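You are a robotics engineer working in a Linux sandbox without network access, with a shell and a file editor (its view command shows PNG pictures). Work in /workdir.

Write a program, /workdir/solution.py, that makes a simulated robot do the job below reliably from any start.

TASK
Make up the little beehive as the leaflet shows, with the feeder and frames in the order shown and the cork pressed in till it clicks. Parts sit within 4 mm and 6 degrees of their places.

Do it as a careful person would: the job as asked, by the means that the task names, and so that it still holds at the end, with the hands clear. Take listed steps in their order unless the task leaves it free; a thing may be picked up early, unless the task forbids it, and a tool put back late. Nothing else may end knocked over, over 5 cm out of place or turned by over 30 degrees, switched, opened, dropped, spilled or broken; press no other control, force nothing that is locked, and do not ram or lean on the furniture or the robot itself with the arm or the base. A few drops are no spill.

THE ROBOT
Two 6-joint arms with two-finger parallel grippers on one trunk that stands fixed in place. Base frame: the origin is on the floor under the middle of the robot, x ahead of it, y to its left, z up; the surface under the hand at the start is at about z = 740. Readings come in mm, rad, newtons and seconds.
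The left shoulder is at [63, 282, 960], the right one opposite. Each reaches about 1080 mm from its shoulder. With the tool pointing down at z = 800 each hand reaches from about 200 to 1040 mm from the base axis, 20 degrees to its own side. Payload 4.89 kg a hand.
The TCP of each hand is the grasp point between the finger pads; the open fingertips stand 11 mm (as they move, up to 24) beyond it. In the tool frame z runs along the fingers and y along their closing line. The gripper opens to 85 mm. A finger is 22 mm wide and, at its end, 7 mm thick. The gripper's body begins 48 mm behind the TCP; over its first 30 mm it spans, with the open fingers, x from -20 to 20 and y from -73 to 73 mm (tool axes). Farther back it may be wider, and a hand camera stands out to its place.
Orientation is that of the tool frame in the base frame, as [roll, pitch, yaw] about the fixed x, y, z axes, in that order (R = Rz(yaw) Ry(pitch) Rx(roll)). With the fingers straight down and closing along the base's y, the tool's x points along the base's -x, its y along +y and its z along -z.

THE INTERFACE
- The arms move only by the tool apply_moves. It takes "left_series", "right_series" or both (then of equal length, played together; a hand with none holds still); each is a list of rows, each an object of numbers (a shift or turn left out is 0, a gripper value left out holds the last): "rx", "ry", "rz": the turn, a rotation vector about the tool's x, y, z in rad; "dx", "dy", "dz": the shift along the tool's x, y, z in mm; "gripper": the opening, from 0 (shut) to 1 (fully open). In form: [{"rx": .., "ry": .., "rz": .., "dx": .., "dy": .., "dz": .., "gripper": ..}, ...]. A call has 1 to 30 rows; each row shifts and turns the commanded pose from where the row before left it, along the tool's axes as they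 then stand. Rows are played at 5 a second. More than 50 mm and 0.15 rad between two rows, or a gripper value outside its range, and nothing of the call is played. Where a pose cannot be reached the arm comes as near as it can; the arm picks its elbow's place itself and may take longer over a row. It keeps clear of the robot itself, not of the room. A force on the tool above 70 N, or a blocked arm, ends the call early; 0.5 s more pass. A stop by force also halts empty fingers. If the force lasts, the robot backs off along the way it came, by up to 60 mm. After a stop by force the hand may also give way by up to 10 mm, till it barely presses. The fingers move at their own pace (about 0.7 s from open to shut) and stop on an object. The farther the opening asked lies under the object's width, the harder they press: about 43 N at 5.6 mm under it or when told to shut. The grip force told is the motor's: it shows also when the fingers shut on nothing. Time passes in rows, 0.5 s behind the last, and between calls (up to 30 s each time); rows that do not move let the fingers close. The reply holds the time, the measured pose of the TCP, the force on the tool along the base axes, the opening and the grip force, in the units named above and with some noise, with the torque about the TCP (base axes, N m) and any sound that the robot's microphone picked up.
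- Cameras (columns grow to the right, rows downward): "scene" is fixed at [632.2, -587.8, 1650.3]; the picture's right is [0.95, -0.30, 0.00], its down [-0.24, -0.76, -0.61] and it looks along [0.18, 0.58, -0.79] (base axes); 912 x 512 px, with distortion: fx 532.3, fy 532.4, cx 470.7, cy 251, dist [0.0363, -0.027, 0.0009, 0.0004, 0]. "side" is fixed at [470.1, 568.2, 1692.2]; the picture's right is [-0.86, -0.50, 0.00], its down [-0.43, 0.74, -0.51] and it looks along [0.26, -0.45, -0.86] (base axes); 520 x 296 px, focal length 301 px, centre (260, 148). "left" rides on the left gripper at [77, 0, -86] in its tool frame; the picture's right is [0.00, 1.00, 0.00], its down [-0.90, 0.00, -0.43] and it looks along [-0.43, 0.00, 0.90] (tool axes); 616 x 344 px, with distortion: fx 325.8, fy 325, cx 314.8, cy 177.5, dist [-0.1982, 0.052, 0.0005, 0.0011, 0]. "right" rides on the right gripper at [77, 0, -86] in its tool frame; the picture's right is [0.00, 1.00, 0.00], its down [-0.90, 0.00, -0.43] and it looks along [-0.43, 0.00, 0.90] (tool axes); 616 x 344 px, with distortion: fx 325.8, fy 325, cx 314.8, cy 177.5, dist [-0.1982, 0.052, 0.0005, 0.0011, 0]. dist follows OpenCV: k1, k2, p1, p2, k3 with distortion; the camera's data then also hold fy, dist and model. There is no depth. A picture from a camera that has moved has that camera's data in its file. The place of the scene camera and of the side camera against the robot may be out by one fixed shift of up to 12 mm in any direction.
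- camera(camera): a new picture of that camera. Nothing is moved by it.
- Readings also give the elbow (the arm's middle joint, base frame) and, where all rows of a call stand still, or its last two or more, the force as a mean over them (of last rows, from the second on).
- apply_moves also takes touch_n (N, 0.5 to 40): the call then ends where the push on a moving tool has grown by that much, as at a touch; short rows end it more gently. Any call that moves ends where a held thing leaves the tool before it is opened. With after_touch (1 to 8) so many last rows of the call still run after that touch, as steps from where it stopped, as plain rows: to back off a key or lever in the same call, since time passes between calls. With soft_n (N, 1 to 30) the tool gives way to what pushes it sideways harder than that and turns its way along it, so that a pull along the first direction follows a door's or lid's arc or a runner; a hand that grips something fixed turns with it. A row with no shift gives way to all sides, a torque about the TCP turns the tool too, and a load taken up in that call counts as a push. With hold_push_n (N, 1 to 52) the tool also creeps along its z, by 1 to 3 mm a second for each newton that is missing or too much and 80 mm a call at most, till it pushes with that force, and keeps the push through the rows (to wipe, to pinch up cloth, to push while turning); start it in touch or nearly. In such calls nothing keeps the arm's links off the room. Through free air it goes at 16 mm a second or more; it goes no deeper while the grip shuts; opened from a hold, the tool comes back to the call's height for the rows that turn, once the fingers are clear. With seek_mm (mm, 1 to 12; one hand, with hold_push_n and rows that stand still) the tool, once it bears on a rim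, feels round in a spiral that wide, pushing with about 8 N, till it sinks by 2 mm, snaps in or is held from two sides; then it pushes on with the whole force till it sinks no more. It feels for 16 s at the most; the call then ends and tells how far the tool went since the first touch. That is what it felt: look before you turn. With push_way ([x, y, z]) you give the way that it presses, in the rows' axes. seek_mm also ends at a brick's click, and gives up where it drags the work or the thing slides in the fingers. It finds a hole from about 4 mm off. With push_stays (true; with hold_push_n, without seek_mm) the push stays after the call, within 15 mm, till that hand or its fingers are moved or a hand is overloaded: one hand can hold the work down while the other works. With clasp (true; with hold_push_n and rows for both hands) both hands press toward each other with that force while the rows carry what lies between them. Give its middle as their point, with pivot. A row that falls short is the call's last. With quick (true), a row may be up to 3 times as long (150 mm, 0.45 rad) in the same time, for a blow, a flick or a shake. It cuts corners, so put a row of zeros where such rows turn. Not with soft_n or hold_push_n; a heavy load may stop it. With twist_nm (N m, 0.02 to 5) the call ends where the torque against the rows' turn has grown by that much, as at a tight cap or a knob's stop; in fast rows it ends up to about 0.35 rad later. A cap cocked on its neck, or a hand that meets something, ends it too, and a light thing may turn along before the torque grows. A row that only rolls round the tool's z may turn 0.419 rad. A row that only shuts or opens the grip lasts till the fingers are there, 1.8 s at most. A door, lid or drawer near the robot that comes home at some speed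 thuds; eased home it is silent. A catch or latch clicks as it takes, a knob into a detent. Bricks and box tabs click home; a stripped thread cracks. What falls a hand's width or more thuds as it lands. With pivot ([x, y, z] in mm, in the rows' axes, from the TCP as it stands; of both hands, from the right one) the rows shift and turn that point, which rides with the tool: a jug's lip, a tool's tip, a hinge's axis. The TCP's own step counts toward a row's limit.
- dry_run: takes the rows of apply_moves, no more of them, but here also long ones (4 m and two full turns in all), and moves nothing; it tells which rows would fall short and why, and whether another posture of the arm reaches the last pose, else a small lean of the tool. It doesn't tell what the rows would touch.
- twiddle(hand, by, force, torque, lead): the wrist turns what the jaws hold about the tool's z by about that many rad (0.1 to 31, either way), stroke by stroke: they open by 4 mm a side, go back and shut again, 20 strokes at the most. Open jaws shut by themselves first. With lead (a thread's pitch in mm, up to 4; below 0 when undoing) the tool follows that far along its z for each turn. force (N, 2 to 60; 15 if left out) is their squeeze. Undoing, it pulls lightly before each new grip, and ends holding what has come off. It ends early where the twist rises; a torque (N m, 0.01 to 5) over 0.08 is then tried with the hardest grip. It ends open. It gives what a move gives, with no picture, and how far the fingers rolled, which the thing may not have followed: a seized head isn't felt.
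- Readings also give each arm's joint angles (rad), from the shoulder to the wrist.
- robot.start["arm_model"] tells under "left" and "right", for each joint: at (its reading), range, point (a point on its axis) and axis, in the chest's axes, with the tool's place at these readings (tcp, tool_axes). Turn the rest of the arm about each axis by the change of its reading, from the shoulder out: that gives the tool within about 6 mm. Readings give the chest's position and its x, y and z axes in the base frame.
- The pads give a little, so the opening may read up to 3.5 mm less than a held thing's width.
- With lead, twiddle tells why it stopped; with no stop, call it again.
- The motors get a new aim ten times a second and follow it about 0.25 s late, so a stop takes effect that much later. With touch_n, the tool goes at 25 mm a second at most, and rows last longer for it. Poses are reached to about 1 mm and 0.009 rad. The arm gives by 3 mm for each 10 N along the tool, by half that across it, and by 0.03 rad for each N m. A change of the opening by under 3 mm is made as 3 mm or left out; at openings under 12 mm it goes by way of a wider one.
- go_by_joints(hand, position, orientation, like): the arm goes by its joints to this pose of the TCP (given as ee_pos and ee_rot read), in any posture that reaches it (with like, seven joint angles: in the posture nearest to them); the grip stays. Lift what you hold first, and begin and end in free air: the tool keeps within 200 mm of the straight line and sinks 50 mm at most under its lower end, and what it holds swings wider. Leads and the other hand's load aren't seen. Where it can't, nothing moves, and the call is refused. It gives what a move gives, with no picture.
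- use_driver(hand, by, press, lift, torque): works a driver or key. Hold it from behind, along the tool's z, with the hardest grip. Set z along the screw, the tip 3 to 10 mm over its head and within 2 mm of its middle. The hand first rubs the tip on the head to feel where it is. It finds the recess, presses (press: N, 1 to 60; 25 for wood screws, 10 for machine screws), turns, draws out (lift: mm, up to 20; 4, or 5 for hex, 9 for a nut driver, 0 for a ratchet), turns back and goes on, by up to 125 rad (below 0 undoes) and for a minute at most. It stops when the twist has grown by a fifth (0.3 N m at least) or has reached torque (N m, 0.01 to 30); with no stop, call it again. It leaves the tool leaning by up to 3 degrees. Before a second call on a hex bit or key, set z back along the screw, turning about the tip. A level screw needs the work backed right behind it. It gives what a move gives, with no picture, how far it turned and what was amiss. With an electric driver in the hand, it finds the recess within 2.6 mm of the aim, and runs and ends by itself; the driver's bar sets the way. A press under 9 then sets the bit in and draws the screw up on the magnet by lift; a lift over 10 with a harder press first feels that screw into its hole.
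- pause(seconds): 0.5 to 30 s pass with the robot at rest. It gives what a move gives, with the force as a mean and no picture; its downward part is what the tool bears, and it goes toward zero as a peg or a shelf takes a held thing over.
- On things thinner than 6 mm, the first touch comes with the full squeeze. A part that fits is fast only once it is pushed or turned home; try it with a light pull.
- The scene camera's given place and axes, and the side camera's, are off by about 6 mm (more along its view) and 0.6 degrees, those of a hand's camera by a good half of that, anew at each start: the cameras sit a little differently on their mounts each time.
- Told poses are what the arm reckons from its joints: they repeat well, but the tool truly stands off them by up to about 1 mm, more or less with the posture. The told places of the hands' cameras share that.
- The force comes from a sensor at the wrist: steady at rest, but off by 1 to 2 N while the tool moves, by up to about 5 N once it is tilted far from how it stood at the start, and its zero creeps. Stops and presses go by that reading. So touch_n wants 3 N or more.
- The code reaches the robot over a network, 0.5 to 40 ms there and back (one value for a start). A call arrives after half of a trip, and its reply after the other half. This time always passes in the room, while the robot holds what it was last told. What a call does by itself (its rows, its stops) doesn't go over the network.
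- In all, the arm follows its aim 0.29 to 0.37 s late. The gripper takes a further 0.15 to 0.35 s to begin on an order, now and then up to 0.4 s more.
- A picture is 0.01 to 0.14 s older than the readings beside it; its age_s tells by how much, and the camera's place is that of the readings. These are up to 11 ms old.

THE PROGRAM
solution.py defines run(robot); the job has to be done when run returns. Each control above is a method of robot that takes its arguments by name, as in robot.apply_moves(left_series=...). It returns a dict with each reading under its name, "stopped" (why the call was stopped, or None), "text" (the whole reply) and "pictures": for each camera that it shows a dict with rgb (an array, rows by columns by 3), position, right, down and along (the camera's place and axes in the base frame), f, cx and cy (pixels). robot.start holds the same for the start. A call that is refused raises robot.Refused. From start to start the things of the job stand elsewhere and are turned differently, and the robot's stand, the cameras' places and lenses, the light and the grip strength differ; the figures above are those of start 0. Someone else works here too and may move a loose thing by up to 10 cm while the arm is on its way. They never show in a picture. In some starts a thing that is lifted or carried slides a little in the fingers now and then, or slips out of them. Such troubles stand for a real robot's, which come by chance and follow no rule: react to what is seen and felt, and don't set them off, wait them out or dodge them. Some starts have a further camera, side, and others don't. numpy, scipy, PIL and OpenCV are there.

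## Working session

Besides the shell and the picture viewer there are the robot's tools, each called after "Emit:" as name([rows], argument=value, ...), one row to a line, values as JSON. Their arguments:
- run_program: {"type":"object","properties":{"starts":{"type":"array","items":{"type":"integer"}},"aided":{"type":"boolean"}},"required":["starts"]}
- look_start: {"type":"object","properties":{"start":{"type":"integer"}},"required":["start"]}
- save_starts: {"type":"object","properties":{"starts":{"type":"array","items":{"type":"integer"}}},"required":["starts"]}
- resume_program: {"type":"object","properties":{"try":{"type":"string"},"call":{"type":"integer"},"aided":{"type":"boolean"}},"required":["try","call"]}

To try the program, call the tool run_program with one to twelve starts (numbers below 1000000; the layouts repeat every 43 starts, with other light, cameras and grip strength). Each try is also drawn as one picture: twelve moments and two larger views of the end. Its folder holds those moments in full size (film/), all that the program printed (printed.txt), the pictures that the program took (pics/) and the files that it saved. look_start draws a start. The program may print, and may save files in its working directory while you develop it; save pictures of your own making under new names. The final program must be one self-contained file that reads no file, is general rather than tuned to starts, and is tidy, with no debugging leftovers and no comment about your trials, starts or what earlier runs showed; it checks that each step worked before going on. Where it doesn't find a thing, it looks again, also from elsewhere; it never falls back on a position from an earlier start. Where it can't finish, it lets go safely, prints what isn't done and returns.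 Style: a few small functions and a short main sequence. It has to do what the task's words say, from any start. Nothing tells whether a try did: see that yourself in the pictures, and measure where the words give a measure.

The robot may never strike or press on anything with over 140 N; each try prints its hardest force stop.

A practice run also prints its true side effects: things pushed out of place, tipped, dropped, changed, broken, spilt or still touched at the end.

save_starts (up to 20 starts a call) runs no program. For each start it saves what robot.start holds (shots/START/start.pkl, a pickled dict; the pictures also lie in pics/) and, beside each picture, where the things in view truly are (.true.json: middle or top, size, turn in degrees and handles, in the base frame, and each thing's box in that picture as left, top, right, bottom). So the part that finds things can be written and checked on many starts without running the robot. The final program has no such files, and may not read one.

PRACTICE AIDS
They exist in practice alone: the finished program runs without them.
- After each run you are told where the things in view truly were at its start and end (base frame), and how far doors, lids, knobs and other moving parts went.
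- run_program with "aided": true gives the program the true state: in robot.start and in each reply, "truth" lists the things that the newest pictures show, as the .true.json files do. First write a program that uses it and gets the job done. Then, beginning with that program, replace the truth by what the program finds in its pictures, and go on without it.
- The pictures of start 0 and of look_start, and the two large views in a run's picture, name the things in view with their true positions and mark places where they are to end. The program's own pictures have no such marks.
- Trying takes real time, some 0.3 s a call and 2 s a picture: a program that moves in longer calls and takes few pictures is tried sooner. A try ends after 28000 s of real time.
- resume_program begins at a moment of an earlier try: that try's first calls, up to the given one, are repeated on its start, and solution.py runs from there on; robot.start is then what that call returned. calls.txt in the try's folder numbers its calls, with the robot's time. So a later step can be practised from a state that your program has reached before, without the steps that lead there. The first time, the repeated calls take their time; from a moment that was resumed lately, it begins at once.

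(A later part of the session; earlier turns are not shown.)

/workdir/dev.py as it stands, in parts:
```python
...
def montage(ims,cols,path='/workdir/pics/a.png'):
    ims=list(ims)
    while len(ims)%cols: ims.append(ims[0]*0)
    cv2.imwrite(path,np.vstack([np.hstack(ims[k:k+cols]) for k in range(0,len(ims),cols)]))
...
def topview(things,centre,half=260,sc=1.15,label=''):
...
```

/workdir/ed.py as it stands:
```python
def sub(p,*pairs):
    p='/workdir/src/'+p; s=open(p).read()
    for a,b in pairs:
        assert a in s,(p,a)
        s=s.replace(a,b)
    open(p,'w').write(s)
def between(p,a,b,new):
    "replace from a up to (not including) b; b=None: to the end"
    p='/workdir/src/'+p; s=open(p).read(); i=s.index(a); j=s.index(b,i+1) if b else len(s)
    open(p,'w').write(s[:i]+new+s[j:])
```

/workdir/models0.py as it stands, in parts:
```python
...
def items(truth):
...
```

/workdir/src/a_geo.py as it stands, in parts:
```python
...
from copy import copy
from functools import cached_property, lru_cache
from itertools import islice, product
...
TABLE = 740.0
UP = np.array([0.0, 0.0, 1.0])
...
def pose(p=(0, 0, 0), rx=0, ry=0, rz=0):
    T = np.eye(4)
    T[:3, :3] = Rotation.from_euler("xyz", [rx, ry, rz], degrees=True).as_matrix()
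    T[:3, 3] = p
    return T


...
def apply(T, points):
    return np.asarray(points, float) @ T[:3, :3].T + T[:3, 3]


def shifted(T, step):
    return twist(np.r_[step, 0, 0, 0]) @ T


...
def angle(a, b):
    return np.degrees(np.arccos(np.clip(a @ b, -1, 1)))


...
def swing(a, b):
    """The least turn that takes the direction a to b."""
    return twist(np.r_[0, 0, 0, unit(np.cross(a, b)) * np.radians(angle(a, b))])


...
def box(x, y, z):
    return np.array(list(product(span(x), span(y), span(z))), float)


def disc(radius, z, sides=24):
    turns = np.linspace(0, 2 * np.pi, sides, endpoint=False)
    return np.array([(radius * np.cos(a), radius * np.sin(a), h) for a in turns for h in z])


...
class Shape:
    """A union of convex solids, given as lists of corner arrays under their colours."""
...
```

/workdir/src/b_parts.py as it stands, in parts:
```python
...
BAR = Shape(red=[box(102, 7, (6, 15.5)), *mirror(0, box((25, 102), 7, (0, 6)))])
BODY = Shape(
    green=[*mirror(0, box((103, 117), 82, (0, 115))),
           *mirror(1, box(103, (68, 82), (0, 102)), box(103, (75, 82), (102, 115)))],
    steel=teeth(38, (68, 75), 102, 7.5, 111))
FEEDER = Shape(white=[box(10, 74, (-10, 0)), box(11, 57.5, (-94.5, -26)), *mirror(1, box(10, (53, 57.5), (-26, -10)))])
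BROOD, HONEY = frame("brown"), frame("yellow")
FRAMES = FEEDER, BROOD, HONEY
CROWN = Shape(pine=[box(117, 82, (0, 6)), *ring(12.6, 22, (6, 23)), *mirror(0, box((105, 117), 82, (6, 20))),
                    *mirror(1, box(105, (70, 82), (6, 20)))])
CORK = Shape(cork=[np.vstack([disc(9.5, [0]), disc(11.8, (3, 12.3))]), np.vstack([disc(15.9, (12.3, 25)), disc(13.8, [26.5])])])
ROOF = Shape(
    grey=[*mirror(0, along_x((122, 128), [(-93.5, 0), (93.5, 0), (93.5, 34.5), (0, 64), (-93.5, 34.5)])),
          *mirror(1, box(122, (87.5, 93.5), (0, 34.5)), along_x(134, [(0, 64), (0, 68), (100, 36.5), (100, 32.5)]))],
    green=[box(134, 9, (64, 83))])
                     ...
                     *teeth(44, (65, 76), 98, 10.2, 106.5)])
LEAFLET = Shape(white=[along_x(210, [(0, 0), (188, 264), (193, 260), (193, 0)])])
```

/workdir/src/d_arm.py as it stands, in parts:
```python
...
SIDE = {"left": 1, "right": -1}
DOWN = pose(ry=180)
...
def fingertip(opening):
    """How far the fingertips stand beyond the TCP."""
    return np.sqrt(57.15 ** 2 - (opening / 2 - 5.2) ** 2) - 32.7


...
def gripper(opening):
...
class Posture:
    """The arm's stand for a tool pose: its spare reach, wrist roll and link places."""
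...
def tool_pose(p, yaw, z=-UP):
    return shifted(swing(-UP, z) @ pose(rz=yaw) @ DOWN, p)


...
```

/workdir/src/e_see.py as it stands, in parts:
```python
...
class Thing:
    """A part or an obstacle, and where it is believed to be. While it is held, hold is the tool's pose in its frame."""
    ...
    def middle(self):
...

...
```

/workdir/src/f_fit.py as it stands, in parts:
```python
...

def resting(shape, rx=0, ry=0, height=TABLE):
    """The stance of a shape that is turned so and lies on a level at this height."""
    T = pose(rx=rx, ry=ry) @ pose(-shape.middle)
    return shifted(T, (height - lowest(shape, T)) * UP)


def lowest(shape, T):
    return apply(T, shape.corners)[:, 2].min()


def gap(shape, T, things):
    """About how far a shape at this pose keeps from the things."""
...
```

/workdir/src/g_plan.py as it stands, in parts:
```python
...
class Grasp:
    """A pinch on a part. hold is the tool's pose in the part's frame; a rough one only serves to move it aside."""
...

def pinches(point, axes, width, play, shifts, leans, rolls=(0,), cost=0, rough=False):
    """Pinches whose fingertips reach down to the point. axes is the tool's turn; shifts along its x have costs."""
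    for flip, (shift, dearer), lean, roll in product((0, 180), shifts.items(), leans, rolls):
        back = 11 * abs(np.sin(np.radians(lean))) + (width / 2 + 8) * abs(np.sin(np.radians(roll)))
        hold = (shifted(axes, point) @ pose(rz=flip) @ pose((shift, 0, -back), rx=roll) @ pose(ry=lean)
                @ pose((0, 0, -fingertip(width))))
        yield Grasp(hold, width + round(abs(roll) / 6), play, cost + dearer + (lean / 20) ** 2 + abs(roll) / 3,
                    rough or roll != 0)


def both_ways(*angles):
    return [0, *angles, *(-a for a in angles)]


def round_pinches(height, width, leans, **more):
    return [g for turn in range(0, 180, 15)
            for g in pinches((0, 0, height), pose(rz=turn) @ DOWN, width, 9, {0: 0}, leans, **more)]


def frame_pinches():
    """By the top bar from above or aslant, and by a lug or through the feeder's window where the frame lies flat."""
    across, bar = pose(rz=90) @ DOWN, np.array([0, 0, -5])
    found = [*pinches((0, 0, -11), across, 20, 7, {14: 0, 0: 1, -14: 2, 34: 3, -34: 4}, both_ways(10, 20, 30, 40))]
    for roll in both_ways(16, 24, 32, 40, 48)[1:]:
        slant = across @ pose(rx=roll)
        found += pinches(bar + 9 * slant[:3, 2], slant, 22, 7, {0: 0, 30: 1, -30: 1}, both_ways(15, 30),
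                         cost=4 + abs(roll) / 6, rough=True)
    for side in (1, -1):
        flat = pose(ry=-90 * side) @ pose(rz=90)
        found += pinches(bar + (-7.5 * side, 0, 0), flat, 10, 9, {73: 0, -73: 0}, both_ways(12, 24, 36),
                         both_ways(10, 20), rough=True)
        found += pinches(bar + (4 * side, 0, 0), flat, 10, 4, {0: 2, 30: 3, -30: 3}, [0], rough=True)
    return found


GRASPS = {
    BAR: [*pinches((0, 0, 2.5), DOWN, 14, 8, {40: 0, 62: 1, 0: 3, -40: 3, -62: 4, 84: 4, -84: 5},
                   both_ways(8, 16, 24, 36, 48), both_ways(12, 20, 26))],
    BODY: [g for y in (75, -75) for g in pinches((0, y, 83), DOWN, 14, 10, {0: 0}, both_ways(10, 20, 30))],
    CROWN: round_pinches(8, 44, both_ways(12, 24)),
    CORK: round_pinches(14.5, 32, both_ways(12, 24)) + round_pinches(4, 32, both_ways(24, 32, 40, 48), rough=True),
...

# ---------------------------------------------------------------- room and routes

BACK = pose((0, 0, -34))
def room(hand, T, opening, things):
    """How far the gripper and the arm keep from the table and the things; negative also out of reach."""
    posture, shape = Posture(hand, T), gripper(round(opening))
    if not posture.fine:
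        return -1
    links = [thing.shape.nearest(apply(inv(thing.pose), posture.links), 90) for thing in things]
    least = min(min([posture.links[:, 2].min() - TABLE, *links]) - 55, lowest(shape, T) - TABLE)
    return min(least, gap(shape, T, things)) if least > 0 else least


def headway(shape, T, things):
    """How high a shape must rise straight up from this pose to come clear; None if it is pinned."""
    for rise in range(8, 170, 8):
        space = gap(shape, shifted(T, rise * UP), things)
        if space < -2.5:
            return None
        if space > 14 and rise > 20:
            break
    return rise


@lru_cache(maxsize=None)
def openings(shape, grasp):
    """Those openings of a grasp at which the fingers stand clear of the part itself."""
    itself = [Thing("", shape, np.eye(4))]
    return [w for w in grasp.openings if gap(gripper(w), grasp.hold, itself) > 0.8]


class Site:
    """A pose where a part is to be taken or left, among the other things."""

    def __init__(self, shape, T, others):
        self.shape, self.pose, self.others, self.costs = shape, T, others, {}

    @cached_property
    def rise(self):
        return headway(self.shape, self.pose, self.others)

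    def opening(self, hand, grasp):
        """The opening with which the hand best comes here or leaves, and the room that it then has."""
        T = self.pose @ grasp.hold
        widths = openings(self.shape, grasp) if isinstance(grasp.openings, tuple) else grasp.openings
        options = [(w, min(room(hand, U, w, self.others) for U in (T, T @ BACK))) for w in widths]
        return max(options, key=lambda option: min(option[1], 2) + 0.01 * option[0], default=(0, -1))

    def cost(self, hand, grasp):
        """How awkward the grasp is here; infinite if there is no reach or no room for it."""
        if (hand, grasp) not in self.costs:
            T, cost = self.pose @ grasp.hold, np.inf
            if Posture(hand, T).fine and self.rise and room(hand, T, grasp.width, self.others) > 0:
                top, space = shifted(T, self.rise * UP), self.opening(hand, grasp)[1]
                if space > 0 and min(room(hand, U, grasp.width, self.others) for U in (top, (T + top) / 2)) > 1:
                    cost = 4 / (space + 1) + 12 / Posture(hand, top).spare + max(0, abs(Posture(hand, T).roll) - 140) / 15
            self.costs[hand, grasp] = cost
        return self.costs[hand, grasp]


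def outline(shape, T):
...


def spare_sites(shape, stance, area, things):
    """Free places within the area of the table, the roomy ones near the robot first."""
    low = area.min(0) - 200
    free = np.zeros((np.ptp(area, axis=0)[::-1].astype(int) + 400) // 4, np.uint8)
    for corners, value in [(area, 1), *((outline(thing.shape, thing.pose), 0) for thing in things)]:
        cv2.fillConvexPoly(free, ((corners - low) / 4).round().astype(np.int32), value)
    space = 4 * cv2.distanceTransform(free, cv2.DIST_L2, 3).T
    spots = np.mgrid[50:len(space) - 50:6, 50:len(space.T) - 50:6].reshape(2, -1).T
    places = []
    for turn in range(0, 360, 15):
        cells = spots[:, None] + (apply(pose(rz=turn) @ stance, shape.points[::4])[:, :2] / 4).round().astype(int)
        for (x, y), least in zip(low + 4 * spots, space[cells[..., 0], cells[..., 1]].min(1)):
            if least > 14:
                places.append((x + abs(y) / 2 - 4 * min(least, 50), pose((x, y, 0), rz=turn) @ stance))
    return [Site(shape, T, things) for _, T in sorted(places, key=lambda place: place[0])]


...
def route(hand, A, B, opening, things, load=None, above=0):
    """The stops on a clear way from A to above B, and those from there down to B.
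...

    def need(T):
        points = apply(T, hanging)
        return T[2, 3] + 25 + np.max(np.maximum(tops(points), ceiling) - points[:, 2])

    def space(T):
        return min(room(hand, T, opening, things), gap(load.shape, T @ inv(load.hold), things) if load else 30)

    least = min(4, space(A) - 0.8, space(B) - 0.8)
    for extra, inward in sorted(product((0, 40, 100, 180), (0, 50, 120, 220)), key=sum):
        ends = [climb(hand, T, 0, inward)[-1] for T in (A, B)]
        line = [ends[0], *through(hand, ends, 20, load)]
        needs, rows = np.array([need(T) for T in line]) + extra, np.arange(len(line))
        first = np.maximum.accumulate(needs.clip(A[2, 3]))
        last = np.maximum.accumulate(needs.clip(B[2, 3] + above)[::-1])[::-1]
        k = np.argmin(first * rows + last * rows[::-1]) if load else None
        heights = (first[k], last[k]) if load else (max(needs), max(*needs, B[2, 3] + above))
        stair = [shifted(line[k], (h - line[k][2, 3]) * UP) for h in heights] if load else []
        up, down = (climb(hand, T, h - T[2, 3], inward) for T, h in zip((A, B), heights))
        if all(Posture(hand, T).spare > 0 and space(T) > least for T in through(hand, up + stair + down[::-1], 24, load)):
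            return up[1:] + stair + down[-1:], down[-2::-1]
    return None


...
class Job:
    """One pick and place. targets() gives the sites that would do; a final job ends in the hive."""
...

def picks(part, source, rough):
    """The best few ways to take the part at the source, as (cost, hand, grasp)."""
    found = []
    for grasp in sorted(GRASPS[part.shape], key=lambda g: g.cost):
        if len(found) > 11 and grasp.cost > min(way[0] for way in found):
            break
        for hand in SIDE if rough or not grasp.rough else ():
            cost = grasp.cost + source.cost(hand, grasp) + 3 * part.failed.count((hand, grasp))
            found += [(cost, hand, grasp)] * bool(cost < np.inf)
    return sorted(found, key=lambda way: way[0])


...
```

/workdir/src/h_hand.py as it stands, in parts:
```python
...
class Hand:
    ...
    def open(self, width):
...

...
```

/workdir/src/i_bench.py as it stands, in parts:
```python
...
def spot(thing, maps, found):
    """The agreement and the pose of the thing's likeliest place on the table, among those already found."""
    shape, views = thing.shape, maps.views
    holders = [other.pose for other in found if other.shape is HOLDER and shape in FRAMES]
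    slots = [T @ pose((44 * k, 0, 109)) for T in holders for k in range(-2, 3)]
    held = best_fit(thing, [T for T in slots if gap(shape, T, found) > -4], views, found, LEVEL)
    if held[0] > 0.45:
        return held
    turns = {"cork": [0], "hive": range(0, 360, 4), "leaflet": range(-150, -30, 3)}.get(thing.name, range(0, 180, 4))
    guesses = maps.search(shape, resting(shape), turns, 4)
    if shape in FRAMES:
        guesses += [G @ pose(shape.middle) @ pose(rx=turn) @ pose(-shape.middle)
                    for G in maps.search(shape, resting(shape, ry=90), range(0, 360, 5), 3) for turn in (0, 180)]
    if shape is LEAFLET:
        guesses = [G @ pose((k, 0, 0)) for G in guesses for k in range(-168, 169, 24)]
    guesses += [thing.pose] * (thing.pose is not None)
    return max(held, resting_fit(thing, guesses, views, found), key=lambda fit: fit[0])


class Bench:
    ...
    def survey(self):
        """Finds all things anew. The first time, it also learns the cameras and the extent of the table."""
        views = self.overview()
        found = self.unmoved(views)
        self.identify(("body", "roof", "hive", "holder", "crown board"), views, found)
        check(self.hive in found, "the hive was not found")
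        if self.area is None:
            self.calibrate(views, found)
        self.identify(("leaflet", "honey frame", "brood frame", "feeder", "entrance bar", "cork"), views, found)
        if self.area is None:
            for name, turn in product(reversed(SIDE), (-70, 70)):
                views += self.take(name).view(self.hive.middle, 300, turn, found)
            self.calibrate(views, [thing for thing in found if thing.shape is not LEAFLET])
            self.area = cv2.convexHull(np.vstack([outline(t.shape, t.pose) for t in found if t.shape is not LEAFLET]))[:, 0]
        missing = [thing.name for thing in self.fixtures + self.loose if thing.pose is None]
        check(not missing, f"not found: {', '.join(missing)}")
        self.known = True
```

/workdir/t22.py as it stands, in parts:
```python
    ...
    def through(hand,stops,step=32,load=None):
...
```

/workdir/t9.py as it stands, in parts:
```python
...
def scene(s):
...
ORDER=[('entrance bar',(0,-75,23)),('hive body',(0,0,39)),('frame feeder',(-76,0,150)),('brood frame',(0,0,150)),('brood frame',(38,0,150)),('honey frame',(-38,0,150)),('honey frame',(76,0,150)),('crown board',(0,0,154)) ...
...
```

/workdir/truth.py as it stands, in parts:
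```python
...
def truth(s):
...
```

View /workdir/pics/a.png

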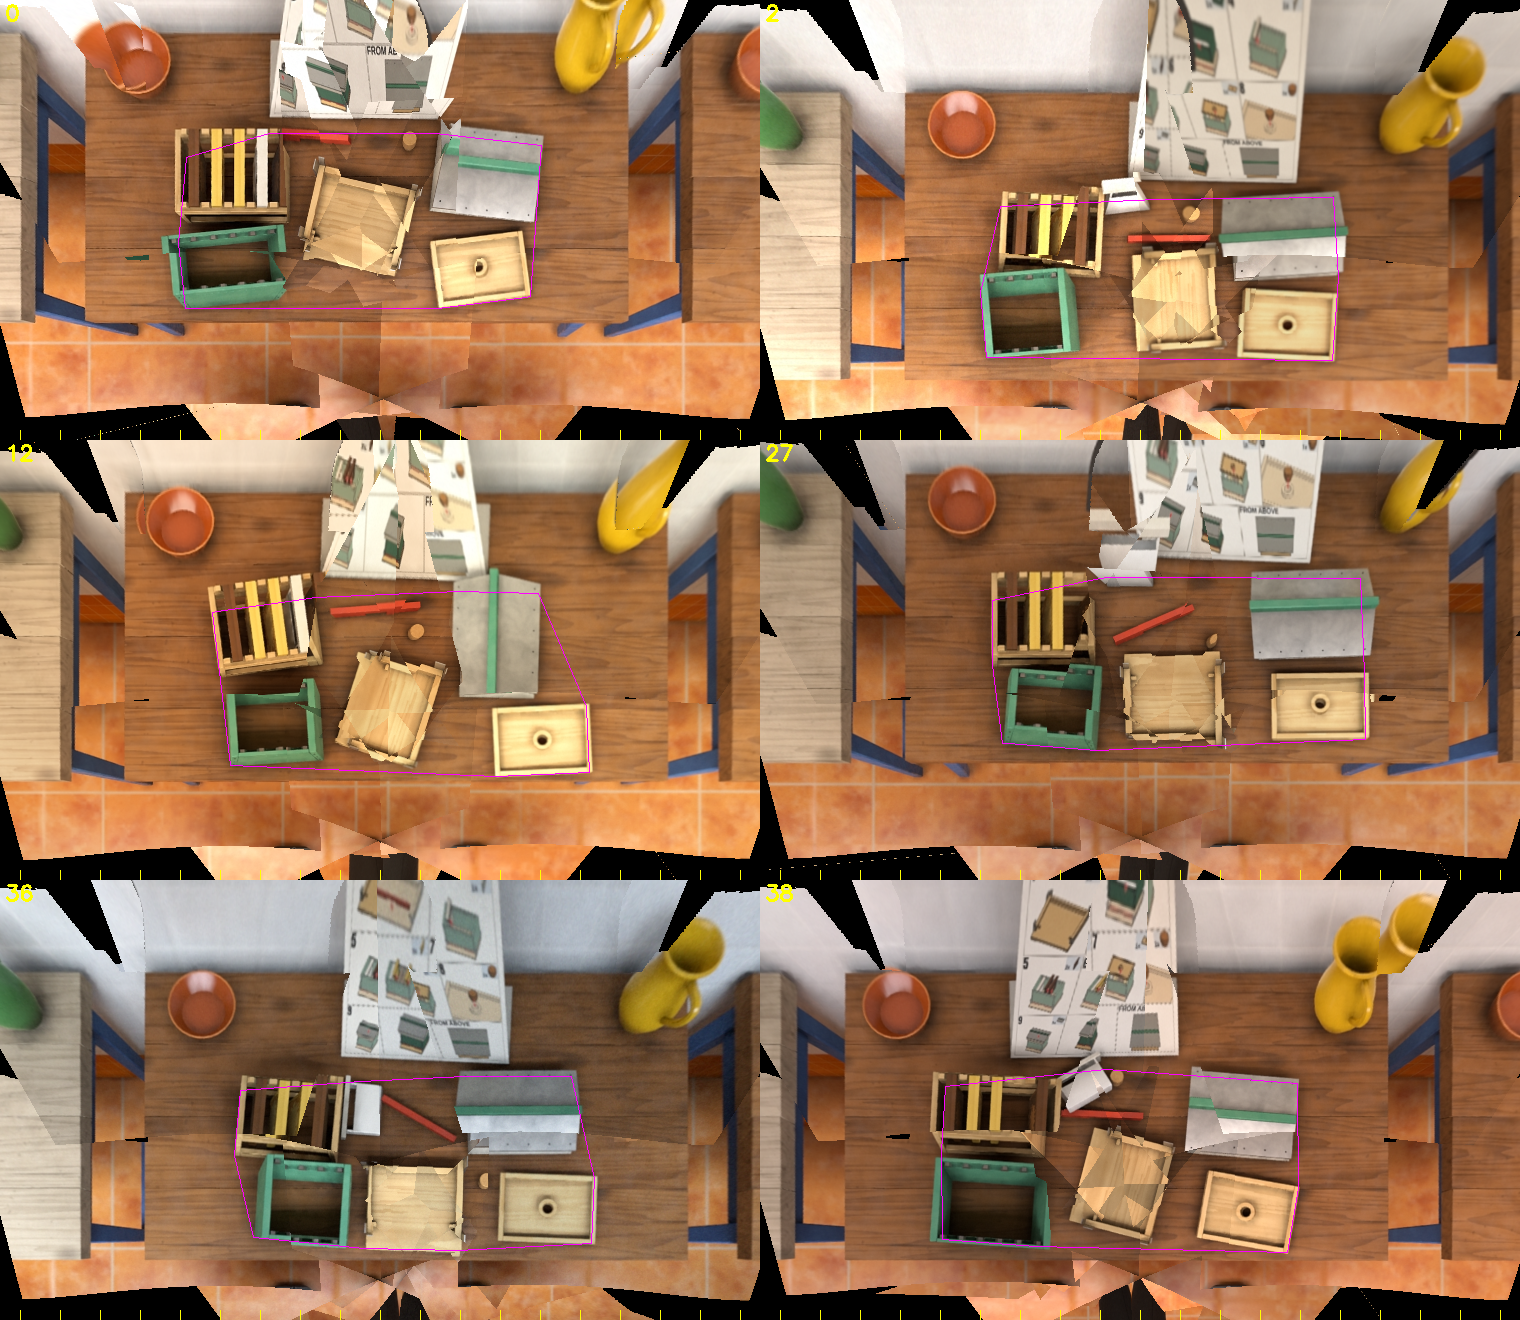

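```bash
cd /workdir && cp -r src src_ctx3 && cat > e1.py <<'E'
from ed import *
between('g_plan.py','def pinches(point','# ---------------------------------------------------------------- room and routes','''def pinches(point, axes, width, play, shifts, leans, rolls=(0,), cost=0, rough=False):
    """Pinches whose fingertips reach down to the point. axes is the tool's turn; shifts along its x have costs."""
    for flip, (shift, dearer), lean, roll in product((0, 180), shifts.items(), leans, rolls):
        back = 11 * abs(np.sin(np.radians(lean))) + (width / 2 + 8) * abs(np.sin(np.radians(roll)))
        hold = (shifted(axes, point) @ pose(rz=flip) @ pose((shift + lean / 7, 0, -back), rx=roll) @ pose(ry=lean)
                @ pose((0, 0, -fingertip(width))))
        yield Grasp(hold, width + round(abs(roll) / 6), play, cost + dearer + (lean / 20) ** 2 + abs(roll) / 3,
                    rough or roll != 0)


def both_ways(*angles):
    return [0, *angles, *(-a for a in angles)]


def rim_pinches(middle, axes, half, width, depth, cost):
    """Rough pinches on the four edges of a plate, whose half sizes are given along the x and z of axes."""
    for turn in range(0, 360, 90):
        (along, out), side = half[::-1] if turn % 180 else half, axes @ pose(ry=turn)
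        shifts = {0: 0, along - 20: 1, 20 - along: 1}
        yield from pinches(middle + (depth - out) * side[:3, 2], side, width, 7, shifts, both_ways(15, 30, 45),
                           cost=cost, rough=True)


def round_pinches(height, width, leans, axes=DOWN, **more):
    return [g for turn in range(0, 180, 15)
            for g in pinches((0, 0, height), pose(rz=turn) @ axes, width, 9, {0: 0}, leans, **more)]


def bar_pinches():
    """From above; and from the other three sides, by which the bar can be turned over its end."""
    found = [*pinches((0, 0, 2.5), DOWN, 14, 8, {40: 0, 62: 1, 0: 3, -40: 3, -62: 4, 84: 4, -84: 5},
                      both_ways(8, 16, 24, 36, 48), both_ways(12, 20, 26))]
    for turn, width in ((90, 16), (180, 14), (270, 16)):
        side = pose(rx=turn) @ DOWN
        found += pinches(BAR.middle + 5 * side[:3, 2], side, width, 8, {40: 0, -40: 0, 70: 1, -70: 1},
                         both_ways(16, 32, 48), both_ways(14, 24), cost=2, rough=True)
    return found


def frame_pinches():
    """By the top bar, by the other edges, and by a lug or through the feeder's window where the frame lies flat."""
    across, bar = pose(rz=90) @ DOWN, np.array([0, 0, -5])
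    found = [*pinches((0, 0, -11), across, 20, 7, {14: 0, 0: 1, -14: 2, 34: 3, -34: 4}, both_ways(10, 20, 30, 40)),
             *rim_pinches((0, 0, -48), across, (60, 48), 20, 18, 5)]
    for roll in both_ways(16, 24, 32, 40, 48)[1:]:
        slant = across @ pose(rx=roll)
        found += pinches(bar + 9 * slant[:3, 2], slant, 22, 7, {0: 0, 30: 1, -30: 1}, both_ways(15, 30),
                         cost=4 + abs(roll) / 6, rough=True)
    for side in (1, -1):
        flat = pose(ry=-90 * side) @ pose(rz=90)
        found += pinches(bar + (-7.5 * side, 0, 0), flat, 10, 9, {71: 0, -71: 0}, both_ways(12, 24, 36),
                         both_ways(10, 20), rough=True)
        found += pinches(bar + (4 * side, 0, 0), flat, 10, 4, {0: 2, 30: 3, -30: 3}, [0], rough=True)
    return found


def wall_pinches(x, y, z, width):
    """Rough pinches on the rims of four walls, which stand so far from the middle and span these heights."""
    return [g for turn, out, along in ((0, y, x), (90, x, y), (180, y, x), (270, x, y))
            for g in rim_pinches(apply(pose(rz=turn), (0, out, np.mean(z))), pose(rz=turn), (along - 20, np.ptp(z) / 2), width, 28, 4)]


GRASPS = {
    BAR: bar_pinches(),
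    BODY: [*(g for y in (75, -75) for g in pinches((0, y, 83), DOWN, 14, 10, {0: 0}, both_ways(10, 20, 30))),
           *wall_pinches(110, 75, (0, 115), 14)],
    CROWN: [*round_pinches(8, 44, both_ways(12, 24)), *round_pinches(8, 44, (36, -36, 48, -48), rough=True),
            *rim_pinches((0, 0, 10), pose(rx=90), (117, 82), 20, 24, 4)],
    CORK: [*round_pinches(14.5, 32, both_ways(12, 24)), *round_pinches(4, 32, both_ways(24, 32, 40, 48, 60, 75), rough=True),
           *round_pinches(24, 32, both_ways(24, 40, 50), np.eye(4), cost=2, rough=True)],
    ROOF: [*pinches((0, 0, 67), DOWN, 18, 9, {0: 0}, both_ways(10, 20, 30)),
           *pinches((0, 0, 67), DOWN, 18, 9, {0: 0, 30: 3, -30: 3}, both_ways(15, 30, 45), cost=2, rough=True),
           *wall_pinches(125, 90.5, (0, 34), 6)],
    **dict.fromkeys(FRAMES, frame_pinches())}


@lru_cache(maxsize=None)
def openings(shape, grasp):
    """Those openings of a grasp at which the fingers stand clear of the part itself."""
    itself = [Thing("", shape, np.eye(4))]
    return [w for w in grasp.openings if gap(gripper(w), grasp.hold, itself) > 0.8]


@lru_cache(maxsize=None)
def grasps_for(shape, stance):
    """The grasps with which a shape can be set on the table in the stance of this number, the handiest first."""
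    T = stances(shape)[stance]
    return [g for g in sorted(GRASPS[shape], key=lambda g: g.cost) if apply(T @ g.hold, (0, 0, -267))[2] > TABLE + 56
            and lowest(gripper(g.width + 4), T @ g.hold) > TABLE + 0.5 and openings(shape, g)]


''')
between('g_plan.py','def headway(','class Site:','''def headway(shape, T, things):
    """The straight move, upward if that can be, which brings a shape clear from this pose; None if it is pinned."""
    own = [axis * np.sign(axis[2]) for axis in T[:3, :3].T if 0.3 < abs(axis[2]) < 0.99]
    slanted = [apply(pose(ry=slant, rz=turn), UP) for slant in (25, 50) for turn in range(0, 360, 45)]
    least = min(-2.5, max(-5, gap(shape, T, things) - 0.5))
    for way in (UP, *own, *slanted):
        for far in range(8, 170, 8):
            space = gap(shape, shifted(T, far * way), things)
            if space < least:
                break
            if space > 14 and far > 20 or far > 160:
                return far * way
    return None


''')
sub('g_plan.py',('''    def rise(self):
        return headway''','''    def lift(self):
        return headway'''),
('''            if Posture(hand, T).fine and self.rise and room(hand, T, grasp.width, self.others) > 0:
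                top, space = shifted(T, self.rise * UP), self.opening(hand, grasp)[1]''',
'''            if room(hand, T, grasp.width, self.others) > 0 and self.lift is not None:
                top, space = shifted(T, self.lift), self.opening(hand, grasp)[1]'''),
('''    posture, shape = Posture(hand, T), gripper(round(opening))
    if not posture.fine:
        return -1
''','''    shape = gripper(round(opening))
    if lowest(shape, T) < TABLE or not (posture := Posture(hand, T)).fine:
        return -1
'''),
('''    least = min(4, space(A) - 0.8, space(B) - 0.8)
    for extra, inward in sorted(product((0, 40, 100, 180), (0, 50, 120, 220)), key=sum):
''','''    tightest = min(space(A), space(B)) - 0.8
    for least, (extra, inward) in product((4, 0.5), sorted(product((0, 40, 100, 180), (0, 50, 120, 220)), key=sum)):
'''),
('''        if all(Posture(hand, T).spare > 0 and space(T) > least for T in through(hand, up + stair + down[::-1], 24, load)):
''','''        if all(Posture(hand, T).spare > 0 and space(T) > min(least, tightest)
               for T in through(hand, up + stair + down[::-1], 24, load)):
'''))
between('g_plan.py','def picks(',None,'''def cheapest(jobs):
    return min(filter(None, jobs), key=lambda job: job.cost, default=None)


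def picks(part, source, grasps):
    """The ways to take the part at the source, as (cost, hand, grasp), in the order of the grasps."""
    ways = ((grasp.cost + source.cost(hand, grasp) + 3 * part.failed.count((hand, grasp)), hand, grasp)
            for grasp in grasps for hand in SIDE)
    return (way for way in ways if way[0] < np.inf)


def direct_job(part, source, goals):
    """The handiest job that takes the part straight to one of the goals."""
    best = None
    if angle(source.pose[:3, 2], UP) < 10 and any(goal.lift is not None for goal in goals):
        for cost, hand, grasp in picks(part, source, (g for g in grasps_for(part.shape, 0) if not g.rough)):
            if best and grasp.cost > best.cost - 1:
                break
            order = sorted(goals, key=lambda goal: goal.cost(hand, grasp))
            if order[0].cost(hand, grasp) < np.inf:
                best = cheapest([best, Job(part, hand, grasp, source, order.copy, True, cost + order[0].cost(hand, grasp))])
    return best


def aside_job(part, source, stance, area, helps):
    """A job that sets the part in this stance on a spare place of which helps() approves."""
    ways = sorted(islice(picks(part, source, grasps_for(part.shape, stance)), 30), key=lambda way: way[0])[:8]
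    sites = spare_sites(part.shape, stances(part.shape)[stance], area, source.others)[:1500] if ways else []
    helpful = lru_cache(None)(helps)
    for cost, hand, grasp in ways:
        def targets(hand=hand, grasp=grasp):
            return filter(helpful, islice((site for site in sites if site.cost(hand, grasp) < 3), 0, 120, 3))
        if next(targets(), None):
            return Job(part, hand, grasp, source, targets, False, cost + 4 + 8 * bool(stance))
    return None


def own_job(part, goal_poses, others, area):
    """The part's way into the hive; else to a place and stance from which that way is shorter."""
    def easy(spare):
        job = direct_job(part, spare, goals)
        return job and job.cost < 8

    def leads_on(spare, stance):
        return any(way[0] < 12 for better in range(stance) for way in islice(picks(part, spare, grasps_for(part.shape, better)), 9))

    source, goals = Site(part.shape, part.pose, others), [Site(part.shape, T, others) for T in goal_poses]
    job = direct_job(part, source, goals)
    if (not job or job.cost > 9) and any(goal.lift is not None for goal in goals):
        job = cheapest([job, aside_job(part, source, 0, area, easy)])
    for stance in range(1, 5) if angle(part.pose[:3, 2], UP) > 10 else ():
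        if not job or job.cost > 20:
            job = cheapest([job, aside_job(part, source, stance, area, partial(leads_on, stance=stance))])
    return job


def next_job(part, goal_poses, things, loose, area):
    """The part's own job, unless it is much easier once another part has been moved out of its way."""
    def without(*some):
        return [thing for thing in things if thing not in some]

    job = own_job(part, goal_poses, without(part), area)
    near = sorted(loose, key=lambda other: min(norm(other.middle - T[:3, 3]) for T in (part.pose, goal_poses[0])) - other.shape.radius)
    for other in [other for other in near if other is not part][:4] if not job or job.cost > 22 else ():
        freed = own_job(part, goal_poses, without(part, other), area)
        if freed and (not job or freed.cost < job.cost - 8):
            def away(spare):
                rest = freed.source.others + [Thing("", other.shape, spare.pose)]
                return all(Site(part.shape, site.pose, rest).cost(freed.hand, freed.grasp) < site.cost(freed.hand, freed.grasp) + 1
                           for site in (freed.source, next(iter(freed.targets()))))
            if clearing := aside_job(other, Site(other.shape, other.pose, without(other)), 0, area, away):
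                return clearing
    return job
''')
between('f_fit.py','def resting(','def lowest(','''@lru_cache(maxsize=None)
def stances(shape):
    """The poses in which a shape rests on the table's origin: upright, on each of its four sides, and upside down."""
    planes = ConvexHull(shape.corners - shape.middle).equations
    sides = [planes[np.argmax(planes[:, axis] * sign / -planes[:, 3]), :3] for axis in (0, 1) for sign in (1, -1)]
    turned = [T @ pose(-shape.middle) for T in (np.eye(4), *(swing(side, -UP) for side in sides), pose(rx=180))]
    return [shifted(T, (TABLE - lowest(shape, T)) * UP) for T in turned]


''')
sub('a_geo.py',('cached_property, lru_cache','cached_property, lru_cache, partial'))
sub('i_bench.py',('resting(shape), turns','stances(shape)[0], turns'),('resting(shape, ry=90)','stances(shape)[1]'),
('''            self.area = cv2.convexHull(np.vstack([outline(t.shape, t.pose) for t in found if t.shape is not LEAFLET]))[:, 0]
''','''            self.area = work_area(found)
'''))
sub('g_plan.py',('def spare_sites(','''def work_area(things):
    """The outline of the table that the parts take up, and of a strip at either side."""
    corners = np.vstack([outline(thing.shape, thing.pose) for thing in things if thing.shape is not LEAFLET])
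    return cv2.convexHull(np.float32([*(corners + (0, 120)), *(corners - (0, 120))]))[:, 0]


def spare_sites('''))
E
python e1.py && cat > t11.py <<'E'
from t9 import *
def desc(j):
    T=j.source.pose@j.grasp.hold
    return f"{j.part.name.split()[-1]}:{j.hand[0]}{j.cost:.0f}/l{angle(T[:3,2],-UP):.0f}{'R' if j.grasp.rough else ''}"
def play(part,goals,th,loose,area,o,verbose=False):
    for k in range(6):
        j=next_job(part,goals,th,loose,area)
        if not j: o.append('FAIL:'+part.name); return False
        t=next(iter(j.targets())); h,g=j.hand,j.grasp; j.part.hold=g.hold
        r1=route(h,tool_pose((380,540*SIDE[h],1120),0),j.source.pose@g.hold@BACK,j.source.opening(h,g)[0],th)
        r2=route(h,shifted(j.source.pose@g.hold,j.source.lift),shifted(t.pose@g.hold,t.lift),g.width,j.source.others,j.part)
        j.part.pose=t.pose; j.part.hold=None
        r3=route(h,t.pose@g.hold@BACK,tool_pose((380,540*SIDE[h],1120),0),t.opening(h,g)[0],th)
        if j.cost>4.5 or not j.final or not(r1 and r2 and r3): o.append(desc(j)+('' if j.final else f'>{t.pose[:2,3].round()}t{angle(t.pose[:3,2],UP):.0f}')+''.join(f' NOROUTE{i}' for i,r in enumerate((r1,r2,r3)) if not r))
        if j.final: return True
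    o.append('LOOP')
if __name__=='__main__':
  for s in list(map(int,sys.argv[1:])) or range(43):
    t0=time.time(); th=scene(s); fl=[t for t in th if t.name=='hive floor'][0]; o=[]
    for t in th: t.failed=[]
    loose=[t for t in th if t.shape in GRASPS]; area=work_area(th)
    for n,p in ORDER:
        part=[t for t in loose if t.name==n][0]
        goals=[fl.pose@pose(p,rz=a) for a in range(0,360,30 if part.shape is CORK else 180)]
        play(part,goals,th,loose,area,o)
        part.pose=goals[0]; loose.remove(part)
    print(s,f'{time.time()-t0:.0f}s',' '.join(o),flush=True)
E
time python -c "
from dev import *
for s,n in ((BAR,'bar'),(BODY,'body'),(FEEDER,'feeder'),(BROOD,'brood'),(CROWN,'crown'),(CORK,'cork'),(ROOF,'roof')):
    t=time.time(); print(n,len(GRASPS[s]),[(round(angle(T[:3,2],UP)),len(grasps_for(s,k))) for k,T in enumerate(stances(s))],round(time.time()-t,1))
"
```

```text
bar 1918 [(0, 1040), (90, 1000), (90, 1000), (90, 268), (90, 268), (180, 264)] 1.3
body 700 [(0, 176), (90, 174), (90, 174), (90, 158), (90, 158), (180, 148)] 1.0
feeder 850 [(0, 506), (90, 68), (90, 68), (79, 311), (79, 311), (180, 72)] 0.7
brood 850 [(0, 374), (89, 16), (89, 16), (81, 231), (81, 231), (180, 72)] 0.5
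crown 384 [(0, 212), (90, 243), (90, 243), (90, 201), (90, 201), (180, 0)] 0.5
cork 600 [(0, 360), (90, 0), (90, 0), (90, 0), (90, 0), (180, 168)] 0.5
roof 728 [(0, 56), (90, 122), (90, 122), (153, 144), (153, 144), (180, 144)] 0.8
real	0m6.407s
user	0m6.883s
sys	0m0.052s
```

```bash
cd /workdir && python - <<'E'
from ed import *
sub('g_plan.py',('shift + lean / 7','shift + lean / 14'),('{71: 0, -71: 0}','{73: 0, -73: 0}'))
sub('a_geo.py',('turns = np.linspace(0, 2 * np.pi, sides, endpoint=False)','turns = (np.arange(sides) + 0.5) * 2 * np.pi / sides'))
E
python -c "
from dev import *
for s,n in ((BROOD,'brood'),(CORK,'cork')):
    print(n,len(GRASPS[s]),[(round(angle(T[:3,2],UP)),len(grasps_for(s,k))) for k,T in enumerate(stances(s))])
"; (python t11.py $(seq 0 2 42) > o1.txt 2>&1 & python t11.py $(seq 1 2 42) > o2.txt 2>&1; wait); sort -n o1.txt o2.txt
```

```text
brood 850 [(0, 462), (89, 92), (89, 92), (81, 308), (81, 308), (180, 72)]
cork 600 [(0, 360), (90, 20), (90, 20), (90, 20), (90, 20), (180, 168)]
0 42s bar:l16/l30R>[652.   5.]t0 roof:r5/l10>[ 844. -307.]t0 stopper:r9/l40R>[ 700. -115.]t0
1 11s 
2 8s 
3 9s 
4 4s 
5 11s feeder:r17/l17R>[654. 184.]t90 feeder:l5/l0R>[642. 206.]t0
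6 8s 
7 5s 
8 8s 
9 11s feeder:r5/l2R>[ 594. -426.]t0
10 18s stopper:r11/l48R>[702. 135.]t0
11 4s stopper:r5/l24
12 7s bar:l12/l14R>[ 654. -189.]t0 feeder:l5/l10
13 17s stopper:r8/l32R>[ 589. -101.]t0
14 8s 
15 9s 
16 5s 
17 7s bar:r15/l26R>[898.  -6.]t0 bar:r5/l24
18 11s 
19 10s 
20 7s 
21 9s 
22 9s feeder:l14/l16R>[638. 141.]t0
23 9s feeder:r5/l1R>[526. 103.]t0
24 5s 
25 7s 
26 8s 
27 10s bar:l6/l36 feeder:l16/l42R>[697. 180.]t0
28 6s 
29 5s feeder:l6/l30
30 4s bar:l6/l8
31 14s 
32 14s 
33 11s 
34 5s 
35 9s feeder:l5/l12R>[577. 484.]t0
36 7s feeder:l7/l2R>[569. 135.]t0
37 3s bar:r6/l24 FAIL:cork stopper
38 20s FAIL:entrance bar FAIL:frame feeder
39 8s 
40 12s 
41 6s feeder:l12/l16R>[616.  11.]t0 stopper:r6/l24
42 8s 
```

```bash
cd /workdir && cat > t21.py <<'E'
from t9 import *
s=int(sys.argv[1]); name=sys.argv[2]; th=scene(s); fl=[t for t in th if t.name=='hive floor'][0]; loose=[t for t in th if t.shape in GRASPS]
for n,p in ORDER:
    part=[t for t in loose if t.name==n][0]
    if n==name: break
    part.pose=fl.pose@pose(p); loose.remove(part)
print(part.middle,[(t.name,round(gap(part.shape,part.pose,[t]),1)) for t in th if t is not part and gap(part.shape,part.pose,[t])<29])
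for o in [None]+sorted(loose,key=lambda o:norm(o.middle-part.middle))[1:4]+['all']:
    src=Site(part.shape,part.pose,[t for t in th if t is not part and t is not o] if o!='all' else th[-1:])
    print(getattr(o,'name',o),src.lift,[(round(c,1),h,round(angle((part.pose@g.hold)[:3,2],-UP))) for c,h,g in islice(picks(part,src,sorted(GRASPS[part.shape],key=lambda g:g.cost)),4)])
montage([topview(th,part.middle[:2],260,1.3,str(s))],1,f'/workdir/pics/t{s}.png')
E
python t21.py 37 "cork stopper"; python t21.py 38 "frame feeder"; python t21.py 38 "entrance bar"; python -c "
import cv2,numpy as np
cv2.imwrite('/workdir/pics/a.png',np.hstack([cv2.imread(f'/workdir/pics/t{s}.png') for s in (37,38)]))"
```

```text
[876.    25.   753.25] []
None [ 0.  0. 24.] []
hive roof [ 0.  0. 24.] []
all [ 0.  0. 24.] [(np.float64(2.4), 'left', 0), (np.float64(1.0), 'left', 0), (np.float64(1.0), 'left', 0), (np.float64(2.9), 'left', 0)]
[880.60315799 146.02018379 758.27524598] [('cork stopper', np.float64(8.3)), ('frame holder', np.float64(4.9)), ('leaflet', np.float64(2.5))]
None [  0.   0. 112.] []
cork stopper [  0.   0. 112.] []
brood frame [  0.   0. 112.] []
honey frame [  0.   0. 112.] []
all [ 0.  0. 32.] [(np.float64(2.4), 'left', 10), (np.float64(2.4), 'left', 10), (np.float64(2.6), 'left', 16), (np.float64(2.6), 'left', 16)]
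[811.   101.   747.75] [('frame feeder', np.float64(-1.9)), ('hive floor', np.float64(23.3))]
None None []
frame feeder [ 0.  0. 24.] [(np.float64(1.0), 'left', 0), (np.float64(1.2), 'left', 8), (np.float64(2.6), 'right', 8), (np.float64(1.2), 'left', 8)]
cork stopper None []
brood frame None []
all [ 0.  0. 24.] [(np.float64(1.0), 'left', 0), (np.float64(1.1), 'left', 0), (np.float64(1.3), 'right', 0), (np.float64(1.2), 'left', 8)]
```

View /workdir/pics/a.png

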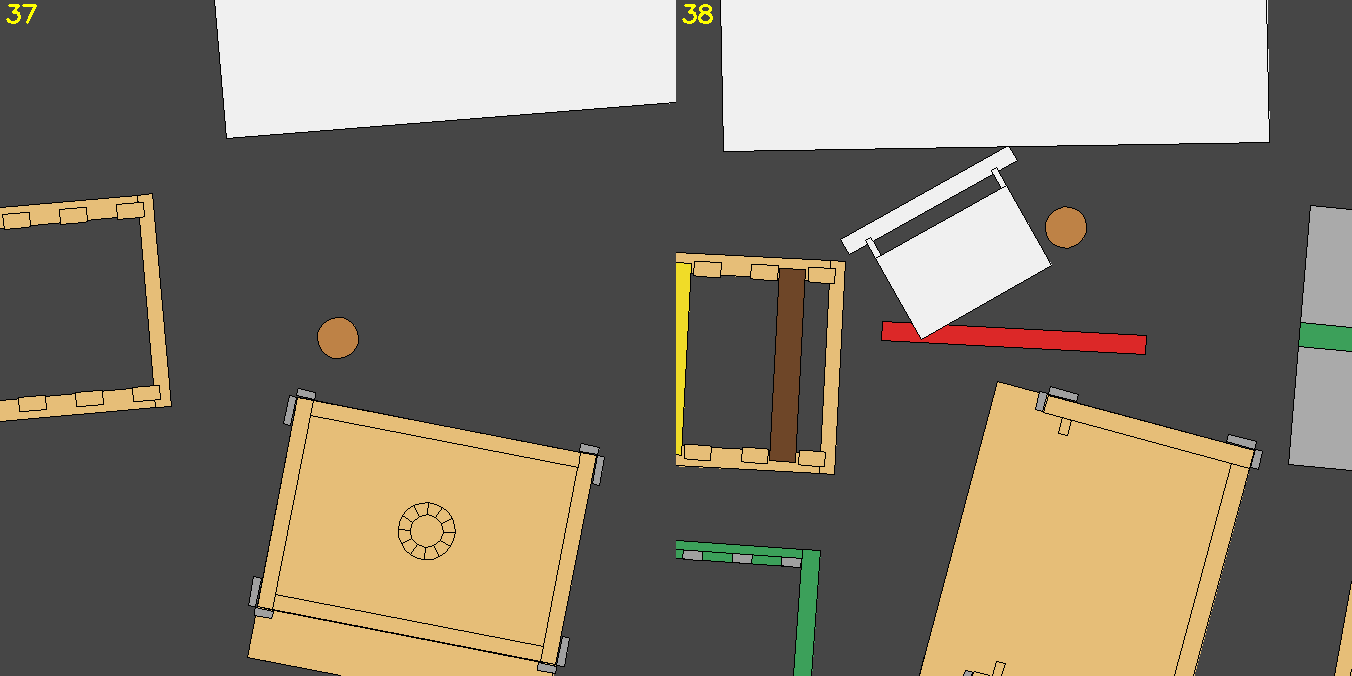

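```bash
cd /workdir && python - <<'E'
from ed import *
sub('g_plan.py',
('''    """By the top bar, by the other edges, and by a lug or through the feeder's window where the frame lies flat."""''','''    """By the top bar or another edge; where the frame lies flat, by a lug or through the feeder's window."""'''),
('''        found += pinches(bar + (4 * side, 0, 0), flat, 10, 4, {0: 2, 30: 3, -30: 3}, [0], rough=True)
''','''        found += pinches(bar + (4 * side, 0, 0), flat, 10, 4, {0: 2, 30: 3, -30: 3}, [0], rough=True)
        found += pinches((5 * side, 0, -60.2), flat, 68, 4, {0: 2, 30: 3, -30: 3}, both_ways(10, 20), rough=True)
'''),
('''def direct_job(''','''def handiness(part, source, stance=0):
    """The cost of the handiest way to take the part at the source, if it is to be set down in this stance."""
    return min((way[0] for way in islice(picks(part, source, grasps_for(part.shape, stance)), 12)), default=np.inf)


def direct_job('''),
('''        return any(way[0] < 12 for better in range(stance) for way in islice(picks(part, spare, grasps_for(part.shape, better)), 9))
''','''        return any(handiness(part, spare, better) < 9 for better in range(stance))
'''))
open('src/g_plan.py','a').write('''

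def early_job(bulk, things, loose, area):
    """A job that fetches a part while that is still easy: the bulk of the grown hive would hem it in."""
    for part in [part for part in loose if part.shape in (CORK, FEEDER)]:
        source = Site(part.shape, part.pose, [thing for thing in things if thing is not part])

        def later(site):
            return handiness(part, Site(part.shape, site.pose, [*site.others, bulk]))
        if later(source) > handiness(part, source) + 4:
            if job := aside_job(part, source, 0, area, lambda spare: later(spare) < 3):
                return job
    return None
''')
sub('b_parts.py',('LEAFLET = Shape','BULK = Shape(green=[box(120, 85, (0, 177))])\nLEAFLET = Shape'))
s=open('t11.py').read()
s=s.replace("j=next_job(part,goals,th,loose,area)","j=part.shape is BODY and early_job(Thing('',BULK,goals[0]@pose((0,0,-39))),th,loose,area) or next_job(part,goals,th,loose,area)")
open('t11.py','w').write(s)
E
(python t11.py 0 5 10 11 12 13 17 22 9 23 29 > o1.txt 2>&1 & python t11.py 27 36 37 38 41 35 1 2 26 > o2.txt 2>&1; wait); sort -n o1.txt o2.txt
```

```text
0 34s bar:l16/l30R>[652.   5.]t0 roof:r5/l10>[ 844. -307.]t0 stopper:r9/l40R>[ 700. -115.]t0
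1 8s 
2 9s 
5 10s feeder:r16/l20R>[665. 230.]t90 feeder:l5/l0R>[642. 350.]t0
9 10s feeder:r5/l2R>[ 594. -426.]t0
10 9s stopper:r6/l24>[678.  87.]t0
11 8s stopper:r6/l24>[575.  72.]t0
12 8s bar:l12/l14R>[ 654. -189.]t0 feeder:l5/l10
13 17s stopper:r8/l32R>[ 589. -101.]t0
17 8s bar:r15/l26R>[898.  -6.]t0 bar:r5/l24
22 11s feeder:l14/l16R>[638. 141.]t0
23 10s feeder:r5/l1R>[526. 103.]t0
26 8s 
27 12s bar:l6/l36 feeder:l16/l42R>[697. 180.]t0
29 6s feeder:l6/l30
35 10s feeder:l5/l12R>[577. 484.]t0
36 5s feeder:l7/l2R>[569. 135.]t0
37 11s bar:r6/l24 stopper:l5/l0>[641. 156.]t0
38 24s FAIL:entrance bar feeder:l15/l14R>[635. 299.]t90 feeder:l5/l0R>[588. 395.]t0
41 7s feeder:l12/l16R>[616.  11.]t0 stopper:r6/l24
```

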